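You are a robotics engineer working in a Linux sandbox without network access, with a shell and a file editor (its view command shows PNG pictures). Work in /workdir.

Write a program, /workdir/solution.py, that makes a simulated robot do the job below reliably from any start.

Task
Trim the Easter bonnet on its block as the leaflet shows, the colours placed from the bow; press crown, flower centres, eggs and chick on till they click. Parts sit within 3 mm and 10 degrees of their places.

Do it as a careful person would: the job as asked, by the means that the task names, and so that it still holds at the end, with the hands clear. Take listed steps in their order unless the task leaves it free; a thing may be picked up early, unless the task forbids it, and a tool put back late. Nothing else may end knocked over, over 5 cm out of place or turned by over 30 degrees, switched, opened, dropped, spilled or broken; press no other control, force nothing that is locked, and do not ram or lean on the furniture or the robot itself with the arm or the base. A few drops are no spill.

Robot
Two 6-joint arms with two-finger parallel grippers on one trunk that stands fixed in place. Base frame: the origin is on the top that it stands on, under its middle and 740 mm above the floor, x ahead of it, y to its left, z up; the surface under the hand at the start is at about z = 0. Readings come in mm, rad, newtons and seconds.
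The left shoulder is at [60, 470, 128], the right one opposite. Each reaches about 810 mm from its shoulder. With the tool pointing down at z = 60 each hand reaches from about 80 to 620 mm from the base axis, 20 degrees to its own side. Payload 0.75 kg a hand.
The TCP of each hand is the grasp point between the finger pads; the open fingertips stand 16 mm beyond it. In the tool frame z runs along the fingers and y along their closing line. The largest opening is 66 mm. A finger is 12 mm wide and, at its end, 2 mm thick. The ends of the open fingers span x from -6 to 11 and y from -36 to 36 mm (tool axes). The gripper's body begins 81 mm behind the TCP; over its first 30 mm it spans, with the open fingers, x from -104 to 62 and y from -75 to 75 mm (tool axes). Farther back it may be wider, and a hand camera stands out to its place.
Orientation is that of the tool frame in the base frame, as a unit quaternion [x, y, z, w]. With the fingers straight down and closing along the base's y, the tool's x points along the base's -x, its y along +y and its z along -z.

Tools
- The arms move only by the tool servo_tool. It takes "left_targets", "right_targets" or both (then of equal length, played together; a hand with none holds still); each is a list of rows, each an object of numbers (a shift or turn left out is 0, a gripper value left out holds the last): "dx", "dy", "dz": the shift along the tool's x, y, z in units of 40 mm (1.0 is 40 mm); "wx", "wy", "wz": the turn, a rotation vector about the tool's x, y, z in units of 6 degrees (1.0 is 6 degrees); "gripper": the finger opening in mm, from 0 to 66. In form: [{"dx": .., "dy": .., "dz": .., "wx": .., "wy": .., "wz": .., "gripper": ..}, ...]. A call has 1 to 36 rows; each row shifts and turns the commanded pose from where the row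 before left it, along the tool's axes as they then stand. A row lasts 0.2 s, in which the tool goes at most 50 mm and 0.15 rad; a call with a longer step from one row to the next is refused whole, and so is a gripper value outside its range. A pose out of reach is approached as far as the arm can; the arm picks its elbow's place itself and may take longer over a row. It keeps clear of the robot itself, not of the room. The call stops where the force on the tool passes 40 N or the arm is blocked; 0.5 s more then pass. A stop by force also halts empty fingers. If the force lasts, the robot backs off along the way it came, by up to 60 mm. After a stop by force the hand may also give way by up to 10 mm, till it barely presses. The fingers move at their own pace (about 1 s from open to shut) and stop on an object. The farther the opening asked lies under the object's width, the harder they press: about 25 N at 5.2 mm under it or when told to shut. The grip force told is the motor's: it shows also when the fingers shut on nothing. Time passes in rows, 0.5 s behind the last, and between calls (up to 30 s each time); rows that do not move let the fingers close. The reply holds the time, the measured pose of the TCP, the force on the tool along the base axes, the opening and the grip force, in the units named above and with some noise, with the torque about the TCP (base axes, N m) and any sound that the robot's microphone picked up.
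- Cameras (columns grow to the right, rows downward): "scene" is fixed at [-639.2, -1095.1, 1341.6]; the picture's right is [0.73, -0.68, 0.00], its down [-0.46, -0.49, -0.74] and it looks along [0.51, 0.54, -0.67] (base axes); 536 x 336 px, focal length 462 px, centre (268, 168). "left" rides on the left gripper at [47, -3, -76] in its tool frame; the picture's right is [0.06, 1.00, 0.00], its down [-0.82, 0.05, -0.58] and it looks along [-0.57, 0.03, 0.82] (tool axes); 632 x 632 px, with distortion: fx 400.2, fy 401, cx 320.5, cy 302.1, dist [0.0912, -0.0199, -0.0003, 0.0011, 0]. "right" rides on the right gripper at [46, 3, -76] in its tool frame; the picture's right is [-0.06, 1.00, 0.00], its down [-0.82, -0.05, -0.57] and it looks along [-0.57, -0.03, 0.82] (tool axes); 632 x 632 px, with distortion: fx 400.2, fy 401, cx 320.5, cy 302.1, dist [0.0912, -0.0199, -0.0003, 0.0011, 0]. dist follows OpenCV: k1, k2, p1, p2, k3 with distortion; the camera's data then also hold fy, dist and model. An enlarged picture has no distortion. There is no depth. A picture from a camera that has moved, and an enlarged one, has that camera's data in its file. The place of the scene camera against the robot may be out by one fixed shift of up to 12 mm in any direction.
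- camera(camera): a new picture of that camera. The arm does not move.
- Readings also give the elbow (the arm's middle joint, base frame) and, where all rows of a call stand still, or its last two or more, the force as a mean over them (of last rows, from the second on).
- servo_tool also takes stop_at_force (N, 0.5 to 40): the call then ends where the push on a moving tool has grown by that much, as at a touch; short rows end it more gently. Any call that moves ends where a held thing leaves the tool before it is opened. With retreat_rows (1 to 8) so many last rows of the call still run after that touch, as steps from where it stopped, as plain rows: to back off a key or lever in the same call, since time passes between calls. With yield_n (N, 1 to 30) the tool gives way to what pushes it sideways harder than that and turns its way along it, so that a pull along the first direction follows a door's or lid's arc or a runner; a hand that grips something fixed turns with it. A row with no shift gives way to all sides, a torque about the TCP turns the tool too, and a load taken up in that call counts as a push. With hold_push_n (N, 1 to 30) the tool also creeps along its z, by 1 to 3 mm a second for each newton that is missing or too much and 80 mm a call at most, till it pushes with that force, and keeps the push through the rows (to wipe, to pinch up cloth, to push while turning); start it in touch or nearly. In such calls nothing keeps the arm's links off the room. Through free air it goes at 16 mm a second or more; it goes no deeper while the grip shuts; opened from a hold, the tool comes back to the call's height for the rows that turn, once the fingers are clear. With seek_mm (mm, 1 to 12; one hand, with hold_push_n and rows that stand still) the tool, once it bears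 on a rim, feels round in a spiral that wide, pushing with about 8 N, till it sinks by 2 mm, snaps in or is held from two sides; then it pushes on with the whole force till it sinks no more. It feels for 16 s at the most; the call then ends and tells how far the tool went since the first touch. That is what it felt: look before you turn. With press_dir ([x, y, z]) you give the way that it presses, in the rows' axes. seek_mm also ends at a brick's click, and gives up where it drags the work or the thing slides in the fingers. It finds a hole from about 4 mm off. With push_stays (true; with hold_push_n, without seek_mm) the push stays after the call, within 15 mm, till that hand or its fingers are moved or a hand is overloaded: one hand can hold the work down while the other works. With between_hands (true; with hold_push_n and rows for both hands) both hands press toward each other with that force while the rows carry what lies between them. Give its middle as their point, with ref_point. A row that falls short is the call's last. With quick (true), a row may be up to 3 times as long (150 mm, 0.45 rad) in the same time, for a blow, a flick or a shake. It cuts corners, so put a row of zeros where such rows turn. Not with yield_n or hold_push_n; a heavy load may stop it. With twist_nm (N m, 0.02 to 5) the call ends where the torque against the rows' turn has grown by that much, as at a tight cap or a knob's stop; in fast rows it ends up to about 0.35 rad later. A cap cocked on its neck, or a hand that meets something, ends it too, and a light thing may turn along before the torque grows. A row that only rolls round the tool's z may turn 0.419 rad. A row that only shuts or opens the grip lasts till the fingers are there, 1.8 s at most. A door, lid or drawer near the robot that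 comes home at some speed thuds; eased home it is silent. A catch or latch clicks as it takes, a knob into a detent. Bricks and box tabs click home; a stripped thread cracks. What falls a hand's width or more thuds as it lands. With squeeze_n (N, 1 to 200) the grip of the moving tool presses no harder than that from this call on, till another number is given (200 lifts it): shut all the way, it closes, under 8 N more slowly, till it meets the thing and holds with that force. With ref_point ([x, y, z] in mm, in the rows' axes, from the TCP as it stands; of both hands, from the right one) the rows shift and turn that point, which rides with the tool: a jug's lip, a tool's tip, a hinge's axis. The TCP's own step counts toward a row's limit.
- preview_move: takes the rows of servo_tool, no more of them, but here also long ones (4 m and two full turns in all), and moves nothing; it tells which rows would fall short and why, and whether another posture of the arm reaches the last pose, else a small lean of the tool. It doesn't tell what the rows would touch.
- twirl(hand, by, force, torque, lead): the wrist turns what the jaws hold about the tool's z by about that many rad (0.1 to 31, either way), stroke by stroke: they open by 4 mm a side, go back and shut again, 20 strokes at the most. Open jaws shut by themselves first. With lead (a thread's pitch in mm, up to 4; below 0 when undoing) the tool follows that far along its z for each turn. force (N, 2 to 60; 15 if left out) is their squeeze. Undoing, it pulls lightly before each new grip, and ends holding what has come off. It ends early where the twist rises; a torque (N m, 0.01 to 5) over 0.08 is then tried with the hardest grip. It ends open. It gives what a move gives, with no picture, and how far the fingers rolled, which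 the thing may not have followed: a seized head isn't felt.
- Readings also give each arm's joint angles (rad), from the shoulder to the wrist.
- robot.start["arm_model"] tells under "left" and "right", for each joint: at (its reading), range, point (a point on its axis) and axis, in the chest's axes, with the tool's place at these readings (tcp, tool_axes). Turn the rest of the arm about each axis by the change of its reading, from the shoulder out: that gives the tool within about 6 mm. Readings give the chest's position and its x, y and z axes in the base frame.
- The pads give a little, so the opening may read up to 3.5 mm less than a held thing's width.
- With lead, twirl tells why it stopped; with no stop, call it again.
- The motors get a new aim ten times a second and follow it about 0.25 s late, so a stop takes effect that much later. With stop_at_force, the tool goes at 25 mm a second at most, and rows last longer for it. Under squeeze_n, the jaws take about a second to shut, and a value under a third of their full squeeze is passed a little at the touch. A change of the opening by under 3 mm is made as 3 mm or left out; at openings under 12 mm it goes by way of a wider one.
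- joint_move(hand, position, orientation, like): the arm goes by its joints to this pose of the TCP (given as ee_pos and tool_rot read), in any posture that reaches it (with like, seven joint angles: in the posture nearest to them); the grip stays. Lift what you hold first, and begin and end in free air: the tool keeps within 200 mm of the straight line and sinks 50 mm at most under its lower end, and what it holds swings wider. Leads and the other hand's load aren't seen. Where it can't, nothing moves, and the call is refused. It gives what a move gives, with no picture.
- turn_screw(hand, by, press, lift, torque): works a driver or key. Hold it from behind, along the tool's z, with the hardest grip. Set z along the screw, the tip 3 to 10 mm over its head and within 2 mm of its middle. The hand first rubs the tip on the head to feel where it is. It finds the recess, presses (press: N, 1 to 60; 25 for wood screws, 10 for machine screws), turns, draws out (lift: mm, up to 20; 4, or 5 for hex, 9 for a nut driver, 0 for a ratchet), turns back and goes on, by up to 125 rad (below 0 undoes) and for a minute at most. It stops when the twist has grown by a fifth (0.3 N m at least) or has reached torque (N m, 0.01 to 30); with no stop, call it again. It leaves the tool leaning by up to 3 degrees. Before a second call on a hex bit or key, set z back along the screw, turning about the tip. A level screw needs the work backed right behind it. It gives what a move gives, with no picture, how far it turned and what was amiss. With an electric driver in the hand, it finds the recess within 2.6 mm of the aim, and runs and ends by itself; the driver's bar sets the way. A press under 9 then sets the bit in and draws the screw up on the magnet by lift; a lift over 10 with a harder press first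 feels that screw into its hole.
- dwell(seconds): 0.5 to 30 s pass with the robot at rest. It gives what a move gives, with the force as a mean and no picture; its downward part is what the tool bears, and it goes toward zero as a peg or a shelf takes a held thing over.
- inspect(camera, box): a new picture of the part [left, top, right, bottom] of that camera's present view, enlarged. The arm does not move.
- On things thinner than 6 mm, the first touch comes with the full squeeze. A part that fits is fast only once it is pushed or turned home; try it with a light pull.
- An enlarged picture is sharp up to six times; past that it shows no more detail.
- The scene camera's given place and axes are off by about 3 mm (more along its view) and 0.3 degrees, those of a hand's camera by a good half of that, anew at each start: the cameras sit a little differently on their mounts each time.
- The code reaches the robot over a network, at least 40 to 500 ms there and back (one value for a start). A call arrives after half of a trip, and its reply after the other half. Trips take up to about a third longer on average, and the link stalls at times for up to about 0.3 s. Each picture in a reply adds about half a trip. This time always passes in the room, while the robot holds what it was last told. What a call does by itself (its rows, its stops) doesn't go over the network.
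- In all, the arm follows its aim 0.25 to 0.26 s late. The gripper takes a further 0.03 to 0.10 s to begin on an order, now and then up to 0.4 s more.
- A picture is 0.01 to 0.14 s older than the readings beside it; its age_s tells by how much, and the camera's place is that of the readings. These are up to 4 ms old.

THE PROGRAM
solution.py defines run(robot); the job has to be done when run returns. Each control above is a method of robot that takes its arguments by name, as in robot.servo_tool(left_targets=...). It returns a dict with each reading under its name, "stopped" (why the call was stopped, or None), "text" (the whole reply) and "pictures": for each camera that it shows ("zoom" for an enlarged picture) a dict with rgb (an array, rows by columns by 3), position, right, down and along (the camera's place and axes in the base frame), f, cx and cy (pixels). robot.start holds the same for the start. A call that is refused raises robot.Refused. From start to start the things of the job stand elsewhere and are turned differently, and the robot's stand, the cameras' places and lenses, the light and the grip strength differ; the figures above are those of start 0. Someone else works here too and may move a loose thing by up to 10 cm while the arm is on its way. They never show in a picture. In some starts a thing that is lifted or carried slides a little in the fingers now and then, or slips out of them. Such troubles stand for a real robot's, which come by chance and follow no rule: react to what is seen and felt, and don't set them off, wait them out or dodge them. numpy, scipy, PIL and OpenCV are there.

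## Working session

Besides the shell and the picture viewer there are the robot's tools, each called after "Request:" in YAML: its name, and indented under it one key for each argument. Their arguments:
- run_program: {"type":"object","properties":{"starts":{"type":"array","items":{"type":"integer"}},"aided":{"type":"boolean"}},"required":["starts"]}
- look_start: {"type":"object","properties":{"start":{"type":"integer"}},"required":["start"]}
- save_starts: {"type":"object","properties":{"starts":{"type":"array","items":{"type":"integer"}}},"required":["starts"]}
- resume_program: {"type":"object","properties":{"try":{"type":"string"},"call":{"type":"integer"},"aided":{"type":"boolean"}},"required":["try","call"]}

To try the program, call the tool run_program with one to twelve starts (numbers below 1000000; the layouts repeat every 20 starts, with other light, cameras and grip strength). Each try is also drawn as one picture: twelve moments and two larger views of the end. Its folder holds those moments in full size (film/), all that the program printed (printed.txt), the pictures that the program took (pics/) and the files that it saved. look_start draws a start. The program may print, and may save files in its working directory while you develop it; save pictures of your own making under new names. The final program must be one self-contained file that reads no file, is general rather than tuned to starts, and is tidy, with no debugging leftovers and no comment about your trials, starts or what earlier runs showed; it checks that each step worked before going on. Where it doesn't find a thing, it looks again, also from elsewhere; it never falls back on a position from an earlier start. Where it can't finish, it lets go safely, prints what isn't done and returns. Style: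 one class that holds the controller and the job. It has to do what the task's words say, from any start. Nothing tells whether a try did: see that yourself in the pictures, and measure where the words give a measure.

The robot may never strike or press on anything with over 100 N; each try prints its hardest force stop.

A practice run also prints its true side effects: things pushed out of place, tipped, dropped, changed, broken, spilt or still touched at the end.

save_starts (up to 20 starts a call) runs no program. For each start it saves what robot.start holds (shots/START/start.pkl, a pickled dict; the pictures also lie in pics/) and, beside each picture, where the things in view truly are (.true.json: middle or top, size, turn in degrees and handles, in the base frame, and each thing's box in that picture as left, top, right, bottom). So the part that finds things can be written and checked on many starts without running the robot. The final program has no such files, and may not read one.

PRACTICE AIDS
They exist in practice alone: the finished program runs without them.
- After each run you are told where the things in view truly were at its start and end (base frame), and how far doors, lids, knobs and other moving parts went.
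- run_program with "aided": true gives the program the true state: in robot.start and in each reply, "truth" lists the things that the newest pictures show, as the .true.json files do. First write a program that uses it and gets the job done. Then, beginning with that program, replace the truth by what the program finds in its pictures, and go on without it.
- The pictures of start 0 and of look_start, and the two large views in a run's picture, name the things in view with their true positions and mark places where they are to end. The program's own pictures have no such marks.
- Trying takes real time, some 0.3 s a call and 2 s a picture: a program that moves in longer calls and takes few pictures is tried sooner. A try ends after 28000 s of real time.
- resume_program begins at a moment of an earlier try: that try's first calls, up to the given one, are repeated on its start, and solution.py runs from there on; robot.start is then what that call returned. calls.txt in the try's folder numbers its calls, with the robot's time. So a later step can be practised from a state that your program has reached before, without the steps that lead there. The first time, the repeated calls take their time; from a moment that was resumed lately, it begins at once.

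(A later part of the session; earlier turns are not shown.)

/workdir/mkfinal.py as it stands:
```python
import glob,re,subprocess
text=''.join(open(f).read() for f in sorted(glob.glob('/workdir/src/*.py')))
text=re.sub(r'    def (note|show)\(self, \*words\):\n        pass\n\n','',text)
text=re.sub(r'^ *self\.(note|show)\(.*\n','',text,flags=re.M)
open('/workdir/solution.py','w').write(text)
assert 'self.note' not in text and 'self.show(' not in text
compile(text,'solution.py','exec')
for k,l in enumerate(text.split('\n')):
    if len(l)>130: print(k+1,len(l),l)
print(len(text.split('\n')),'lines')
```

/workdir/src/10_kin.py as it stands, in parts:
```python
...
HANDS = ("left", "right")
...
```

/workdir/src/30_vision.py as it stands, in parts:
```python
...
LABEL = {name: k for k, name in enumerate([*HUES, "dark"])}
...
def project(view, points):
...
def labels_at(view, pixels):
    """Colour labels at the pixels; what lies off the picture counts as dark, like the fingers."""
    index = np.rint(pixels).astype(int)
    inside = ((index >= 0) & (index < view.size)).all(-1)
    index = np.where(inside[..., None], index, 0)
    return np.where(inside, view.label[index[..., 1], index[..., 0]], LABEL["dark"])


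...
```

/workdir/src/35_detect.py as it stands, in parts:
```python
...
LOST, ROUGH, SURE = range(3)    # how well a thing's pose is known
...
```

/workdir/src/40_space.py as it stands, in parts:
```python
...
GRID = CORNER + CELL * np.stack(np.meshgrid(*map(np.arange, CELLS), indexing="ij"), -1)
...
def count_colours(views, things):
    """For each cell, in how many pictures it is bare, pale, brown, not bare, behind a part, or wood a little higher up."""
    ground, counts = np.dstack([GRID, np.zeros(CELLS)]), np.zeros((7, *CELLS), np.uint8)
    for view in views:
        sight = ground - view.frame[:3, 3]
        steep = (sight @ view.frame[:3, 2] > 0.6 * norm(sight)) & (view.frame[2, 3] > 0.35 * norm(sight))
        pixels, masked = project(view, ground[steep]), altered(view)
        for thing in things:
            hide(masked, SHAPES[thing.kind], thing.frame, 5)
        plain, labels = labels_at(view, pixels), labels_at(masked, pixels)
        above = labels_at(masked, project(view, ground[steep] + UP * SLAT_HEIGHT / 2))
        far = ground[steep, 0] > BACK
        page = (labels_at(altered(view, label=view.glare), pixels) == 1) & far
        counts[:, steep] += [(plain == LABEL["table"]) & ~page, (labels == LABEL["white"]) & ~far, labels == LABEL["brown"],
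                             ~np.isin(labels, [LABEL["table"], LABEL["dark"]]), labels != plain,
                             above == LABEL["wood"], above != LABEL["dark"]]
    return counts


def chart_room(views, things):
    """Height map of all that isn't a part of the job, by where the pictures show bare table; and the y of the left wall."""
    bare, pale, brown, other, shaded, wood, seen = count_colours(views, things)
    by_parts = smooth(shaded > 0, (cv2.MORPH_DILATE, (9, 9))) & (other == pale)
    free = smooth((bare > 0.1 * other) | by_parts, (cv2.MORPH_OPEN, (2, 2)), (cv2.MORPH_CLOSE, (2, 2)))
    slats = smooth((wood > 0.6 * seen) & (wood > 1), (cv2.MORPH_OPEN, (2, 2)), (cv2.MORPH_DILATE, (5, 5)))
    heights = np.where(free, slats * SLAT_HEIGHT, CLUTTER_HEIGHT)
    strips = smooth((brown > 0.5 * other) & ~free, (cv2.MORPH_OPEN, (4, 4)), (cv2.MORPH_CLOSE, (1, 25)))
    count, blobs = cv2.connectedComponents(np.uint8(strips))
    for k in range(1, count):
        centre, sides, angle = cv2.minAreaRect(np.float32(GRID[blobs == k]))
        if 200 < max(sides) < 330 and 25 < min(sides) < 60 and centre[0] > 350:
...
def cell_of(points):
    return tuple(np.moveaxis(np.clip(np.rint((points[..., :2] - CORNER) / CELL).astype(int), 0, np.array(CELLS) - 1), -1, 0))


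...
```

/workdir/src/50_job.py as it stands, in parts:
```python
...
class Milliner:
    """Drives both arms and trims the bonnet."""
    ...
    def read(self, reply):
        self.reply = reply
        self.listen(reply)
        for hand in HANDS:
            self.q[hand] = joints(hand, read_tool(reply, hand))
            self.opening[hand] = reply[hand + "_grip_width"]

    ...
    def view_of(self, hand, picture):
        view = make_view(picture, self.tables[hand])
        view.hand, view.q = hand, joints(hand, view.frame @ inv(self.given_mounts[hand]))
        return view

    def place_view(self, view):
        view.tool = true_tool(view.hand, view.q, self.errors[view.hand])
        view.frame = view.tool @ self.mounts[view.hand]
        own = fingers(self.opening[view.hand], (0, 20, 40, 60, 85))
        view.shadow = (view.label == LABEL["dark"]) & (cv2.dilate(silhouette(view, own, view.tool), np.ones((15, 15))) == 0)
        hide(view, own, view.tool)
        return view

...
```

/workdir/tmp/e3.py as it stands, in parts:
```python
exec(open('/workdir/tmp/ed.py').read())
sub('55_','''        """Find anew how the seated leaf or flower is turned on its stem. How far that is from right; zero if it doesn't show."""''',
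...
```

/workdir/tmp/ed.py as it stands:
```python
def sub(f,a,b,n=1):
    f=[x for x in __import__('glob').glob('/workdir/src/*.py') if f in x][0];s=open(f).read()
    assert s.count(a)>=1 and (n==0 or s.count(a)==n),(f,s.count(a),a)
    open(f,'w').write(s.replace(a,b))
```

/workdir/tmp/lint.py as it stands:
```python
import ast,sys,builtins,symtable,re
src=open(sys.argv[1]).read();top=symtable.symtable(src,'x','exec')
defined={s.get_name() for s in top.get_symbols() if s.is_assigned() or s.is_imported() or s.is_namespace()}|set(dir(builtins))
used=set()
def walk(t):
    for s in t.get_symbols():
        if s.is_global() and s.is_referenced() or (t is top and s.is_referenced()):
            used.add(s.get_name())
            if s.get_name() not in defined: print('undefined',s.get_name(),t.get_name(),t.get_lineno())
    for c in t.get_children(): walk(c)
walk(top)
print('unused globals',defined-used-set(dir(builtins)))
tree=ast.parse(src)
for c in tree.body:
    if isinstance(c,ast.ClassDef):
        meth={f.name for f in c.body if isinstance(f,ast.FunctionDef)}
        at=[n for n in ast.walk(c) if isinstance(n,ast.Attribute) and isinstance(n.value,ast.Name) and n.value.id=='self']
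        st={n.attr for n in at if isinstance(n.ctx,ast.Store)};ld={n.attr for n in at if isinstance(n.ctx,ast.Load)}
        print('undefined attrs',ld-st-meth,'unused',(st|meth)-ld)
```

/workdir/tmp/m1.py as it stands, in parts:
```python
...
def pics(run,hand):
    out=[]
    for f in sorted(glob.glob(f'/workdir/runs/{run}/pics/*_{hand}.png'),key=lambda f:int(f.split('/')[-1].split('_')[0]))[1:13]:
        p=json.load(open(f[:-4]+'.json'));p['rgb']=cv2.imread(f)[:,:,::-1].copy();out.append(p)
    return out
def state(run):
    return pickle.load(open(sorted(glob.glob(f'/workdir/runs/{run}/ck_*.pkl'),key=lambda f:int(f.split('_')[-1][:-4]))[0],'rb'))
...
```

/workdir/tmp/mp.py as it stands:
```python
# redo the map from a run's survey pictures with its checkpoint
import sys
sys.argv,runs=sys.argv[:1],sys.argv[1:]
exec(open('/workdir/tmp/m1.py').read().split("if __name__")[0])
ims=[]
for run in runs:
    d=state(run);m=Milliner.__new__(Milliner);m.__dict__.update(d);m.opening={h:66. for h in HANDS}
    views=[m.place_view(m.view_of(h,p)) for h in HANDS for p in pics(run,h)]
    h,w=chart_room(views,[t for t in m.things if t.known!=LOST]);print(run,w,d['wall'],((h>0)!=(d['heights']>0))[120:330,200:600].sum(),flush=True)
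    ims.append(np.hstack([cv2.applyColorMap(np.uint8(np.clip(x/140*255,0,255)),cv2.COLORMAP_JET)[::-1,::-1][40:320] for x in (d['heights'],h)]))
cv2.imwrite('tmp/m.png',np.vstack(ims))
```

View /workdir/tmp/m.png

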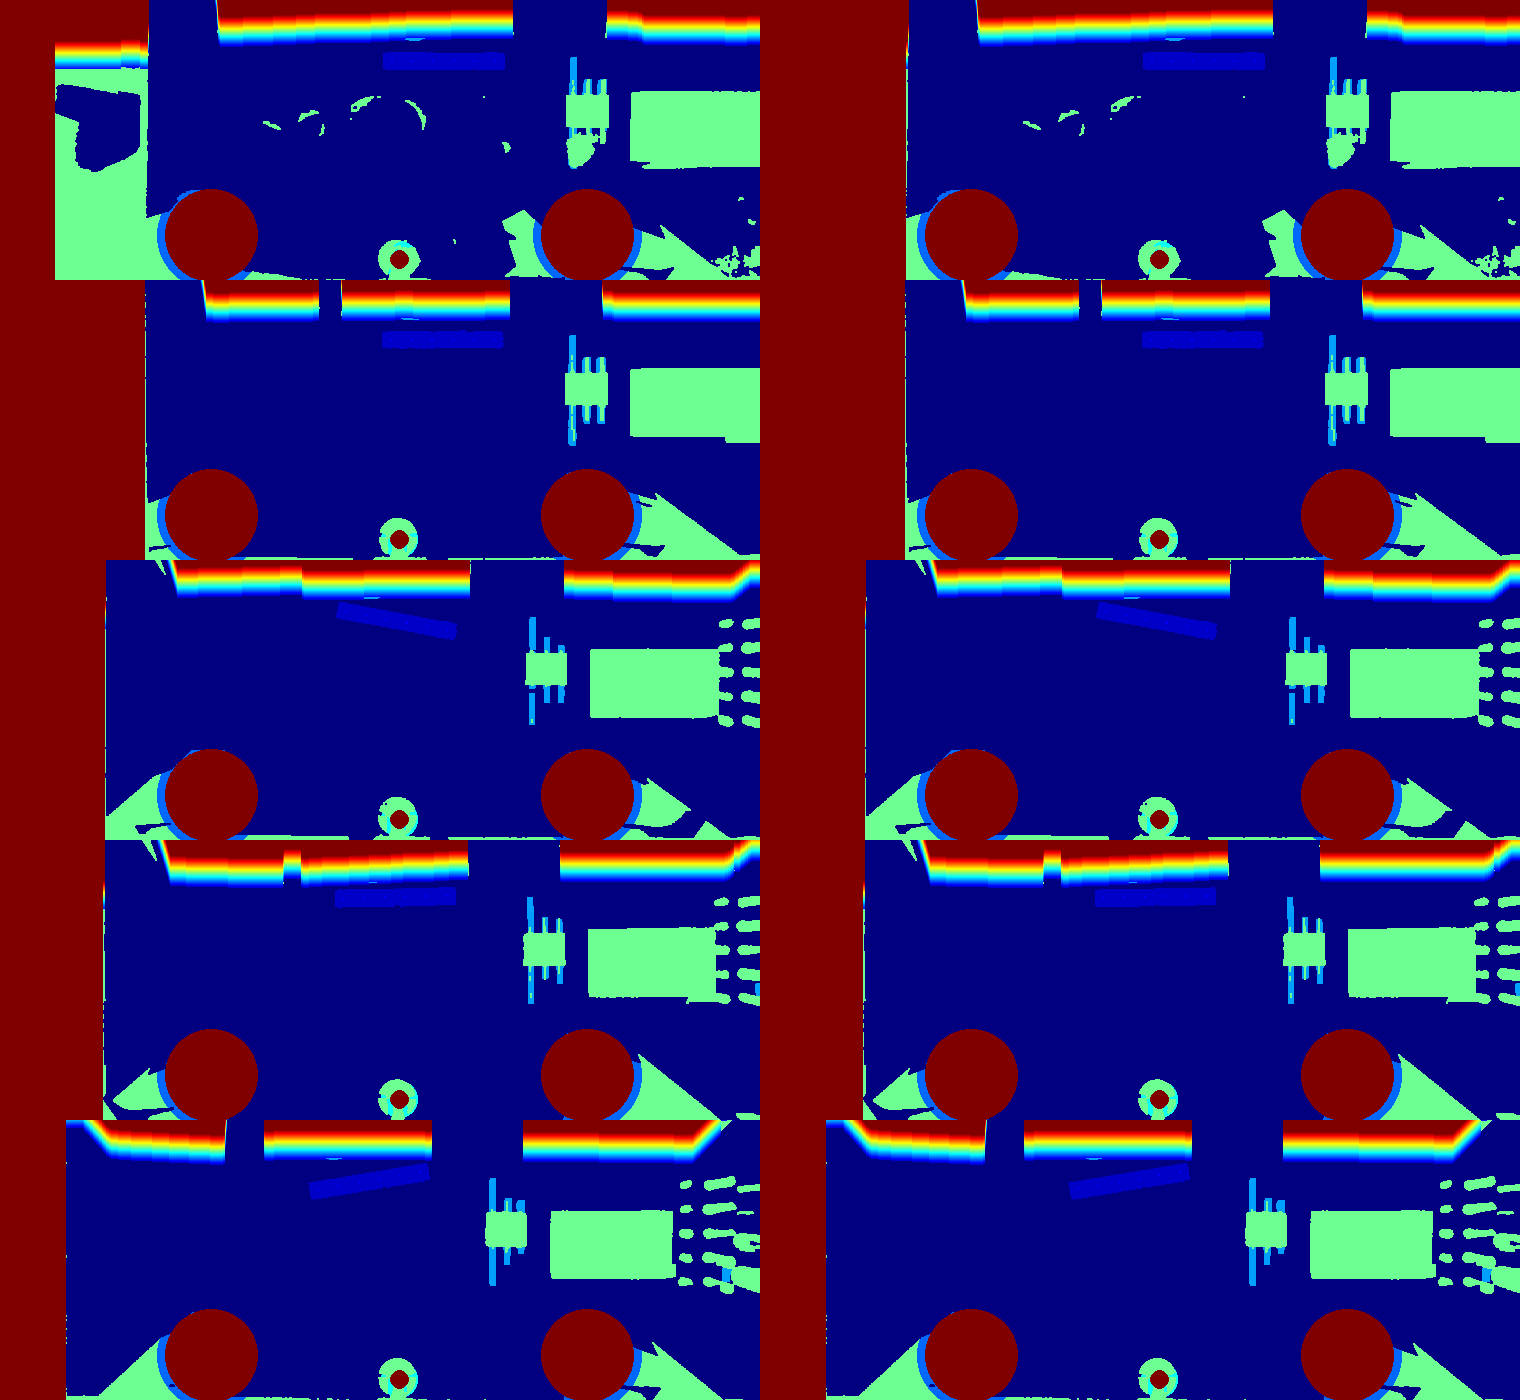

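```bash
cd /workdir && cat > tmp/mq.py <<'E'
import sys
sys.argv,runs=sys.argv[:1],sys.argv[1:]
exec(open('/workdir/tmp/m1.py').read().split("if __name__")[0])
run=runs[0]
d=state(run);m=Milliner.__new__(Milliner);m.__dict__.update(d);m.opening={h:66. for h in HANDS}
views=[m.place_view(m.view_of(h,p)) for h in HANDS for p in pics(run,h)]
h,w=chart_room(views,[t for t in m.things if t.known!=LOST])
sel=(h==68)&(GRID[...,0]>200)&(GRID[...,0]<480)&(np.abs(GRID[...,1]-100)<400)
n,b=cv2.connectedComponents(np.uint8(sel));names=list(LABEL)
C=count_colours(views,[t for t in m.things if t.known!=LOST])
for k in range(1,n):
    P=GRID[b==k];p=P[len(P)//2];print(len(P),p,C[(slice(None),*cell_of(p))],[names[labels_at(v,project(v,np.r_[p,0][None]))[0]] for v in views])
print([(t.sort,t.frame[:3,3].round()) for t in m.things])
E
python tmp/mq.py 073_start109
```

```text
34 [322.5 195. ] [2 0 0 5 2 0 4] ['blue', 'blue', 'blue', 'dark', 'blue', 'dark', 'blue', 'dark', 'dark', 'dark', 'dark', 'dark', 'dark', 'dark', 'dark', 'dark', 'table', 'table', 'dark', 'dark', 'dark', 'dark', 'dark', 'dark']
68 [335. 320.] [0 0 0 5 0 0 4] ['blue', 'blue', 'blue', 'dark', 'dark', 'dark', 'dark', 'blue', 'blue', 'dark', 'dark', 'dark', 'dark', 'dark', 'dark', 'dark', 'dark', 'dark', 'dark', 'dark', 'dark', 'dark', 'dark', 'dark']
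95 [362.5 230. ] [1 0 0 2 1 0 5] ['blue', 'table', 'blue', 'dark', 'dark', 'dark', 'dark', 'dark', 'dark', 'dark', 'dark', 'dark', 'dark', 'dark', 'dark', 'dark', 'lilac', 'dark', 'dark', 'dark', 'dark', 'dark', 'dark', 'dark']
4 [352.5 120. ] [2 0 0 3 1 0 5] ['dark', 'blue', 'blue', 'blue', 'dark', 'dark', 'table', 'dark', 'dark', 'dark', 'dark', 'dark', 'dark', 'dark', 'dark', 'dark', 'table', 'dark', 'dark', 'dark', 'dark', 'dark', 'dark', 'dark']
157 [390. 100.] [0 0 0 4 4 0 5] ['dark', 'blue', 'blue', 'blue', 'dark', 'dark', 'blue', 'dark', 'dark', 'dark', 'dark', 'dark', 'dark', 'dark', 'wood', 'wood', 'wood', 'dark', 'dark', 'dark', 'dark', 'dark', 'dark', 'white']
4 [ 407.5 -212.5] [1 0 0 3 2 0 2] ['dark', 'dark', 'blue', 'dark', 'blue', 'dark', 'dark', 'dark', 'dark', 'dark', 'dark', 'blue', 'dark', 'lilac', 'lilac', 'dark', 'dark', 'dark', 'dark', 'table', 'dark', 'dark', 'dark', 'dark']
8 [407.5  47.5] [2 0 0 3 6 0 4] ['dark', 'blue', 'table', 'dark', 'wood', 'dark', 'blue', 'dark', 'dark', 'dark', 'dark', 'blue', 'dark', 'dark', 'wood', 'wood', 'wood', 'dark', 'dark', 'dark', 'dark', 'dark', 'dark', 'table']
[(('leaf', 'green'), array([102., -31.,   0.])), (('crown', 'straw'), array([488.,  79.,  -0.])), (('block', 'wood'), array([319.,  21.,   1.])), (('egg', 'orange'), array([ 450., -343.,   14.])), (('egg', 'lime'), array([125., -61.,  13.])), (('brim', 'straw'), array([153., 236.,  -1.])), (('centre', 'gold'), array([ 246., -132.,    6.])), (('large', 'pink'), array([  43., -113.,   -0.])), (('nest', 'brown'), array([429., 383.,  -1.])), (('leaf', 'green'), array([144.,  65.,   0.])), (('chick', 'gold'), array([364., 456.,  14.])), (('small', 'pink'), array([ 333., -364.,    1.])), (('centre', 'gold'), array([512., 295.,   6.])), (('centre', 'gold'), array([288.,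 -99.,   6.])), (('band', 'lilac'), array([323., 205.,  -1.])), (('large', 'purple'), array([ 357., -128.,   -0.])), (('leaf', 'green'), array([ 232., -363.,   -0.])), (('egg', 'blue'), array([ 394., -330.,   15.])), (('small', 'purple'), array([ 203., -279.,   -3.])), (('large', 'lilac'), array([ 389., -236.,   -1.])), (('small', 'white'), array([ 274., -254.,    4.]))]
```

```bash
cd /workdir && python - <<'E'
exec(open('tmp/ed.py').read())
sub('40_','''        counts[:, steep] += [(plain == LABEL["table"]) & ~page, (labels == LABEL["white"]) & ~far, labels == LABEL["brown"],
''','''        tinted = np.isin(labels, [LABEL["white"], LABEL["blue"]]) & ~far    # as the table is in sunlight or shade
        counts[:, steep] += [(plain == LABEL["table"]) & ~page, tinted, labels == LABEL["brown"],
''')
sub('40_','bare, pale, brown, not','bare, tinted, brown, not')
sub('40_','bare, pale, brown, other','bare, tinted, brown, other')
sub('40_','(other == pale)','(other == tinted)')
E
python tmp/mp.py 073_start109 073_start108 073_start20 
```

```text
073_start109 632.5 860.0 512
073_start108 835.0 835.0 0
073_start20 587.5 587.5 43
```

View /workdir/tmp/m.png

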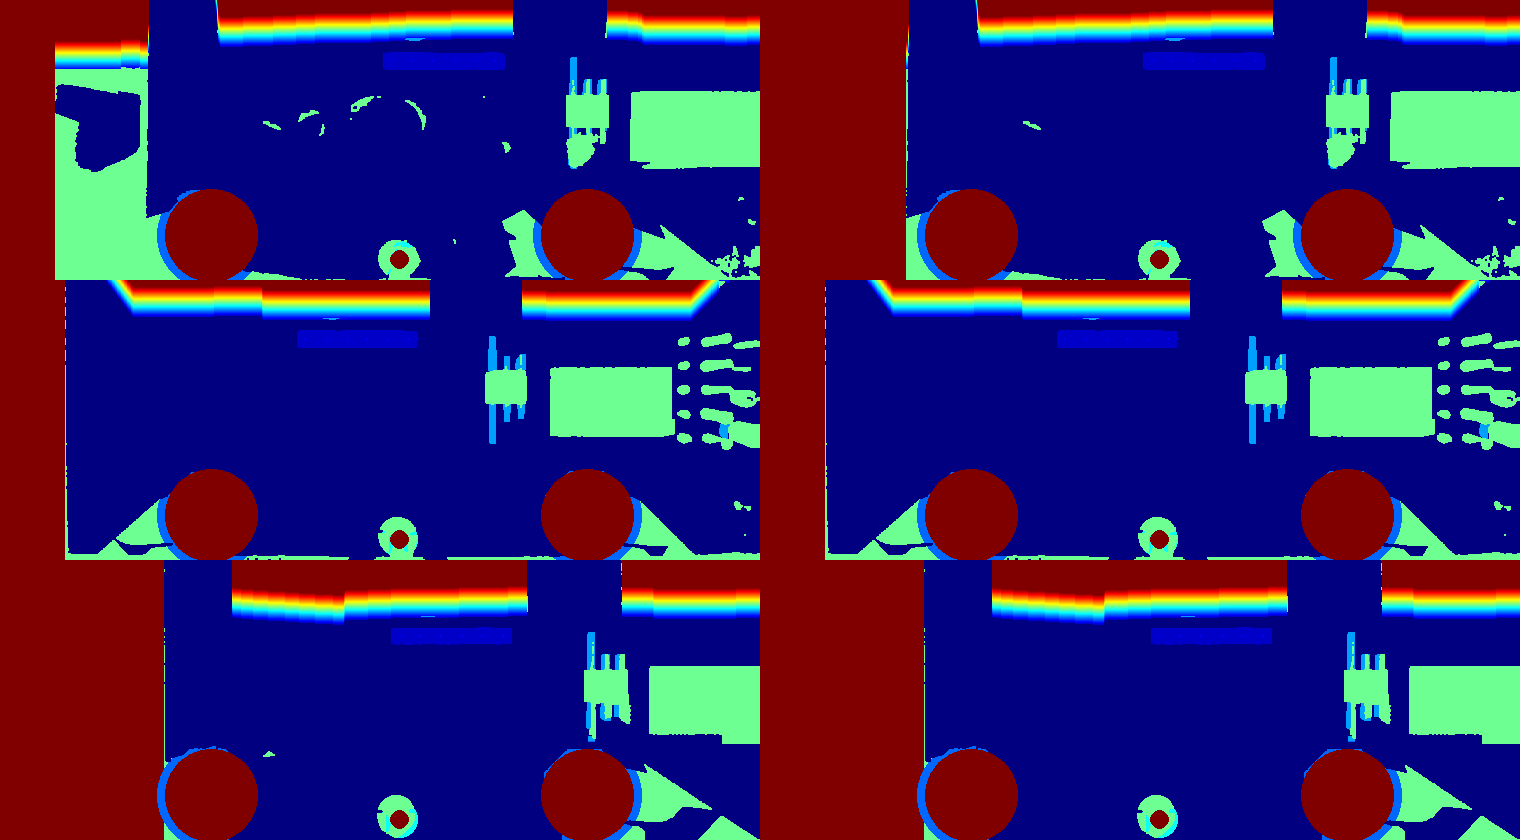

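```bash
cd /workdir && python mkfinal.py && python tmp/lint.py solution.py; head -30 solution.py
```

```text
2129 lines
unused globals {'run'}
undefined attrs set() unused {'work', '__init__'}
"""Trim the Easter bonnet on its block as the leaflet shows.

Both hand cameras survey the table; the pictures give the arms' errors, the parts' poses and a map of the room.  Then the
leaflet's steps are taken in order: each part is found by fitting its shape to pictures, stood upright if need be, slipped
over its pin, and either pressed till it clicks or seen to sit right.  What is moved or dropped is searched for anew.

Lengths are in mm, angles in rad, and poses are 4 x 4 matrices in the base frame.
"""
import re
from collections import Counter
from itertools import product
from types import SimpleNamespace

import cv2
import numpy as np
from scipy.spatial.transform import Rotation

DEG = np.pi / 180
UP = np.array([0., 0., 1.])

# ---------------------------------------------------------------- poses


def spin(axis, angle):
    """Rotation matrices about the x, y or z axis (0, 1, 2) for any array of angles."""
    c, s = np.cos(angle), np.sin(angle)
    i, j = (axis + 1) % 3, (axis + 2) % 3
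    rot = np.zeros(np.shape(angle) + (3, 3))
    rot[..., axis, axis] = 1
    rot[..., i, i], rot[..., i, j], rot[..., j, i], rot[..., j, j] = c, -s, s, c
```

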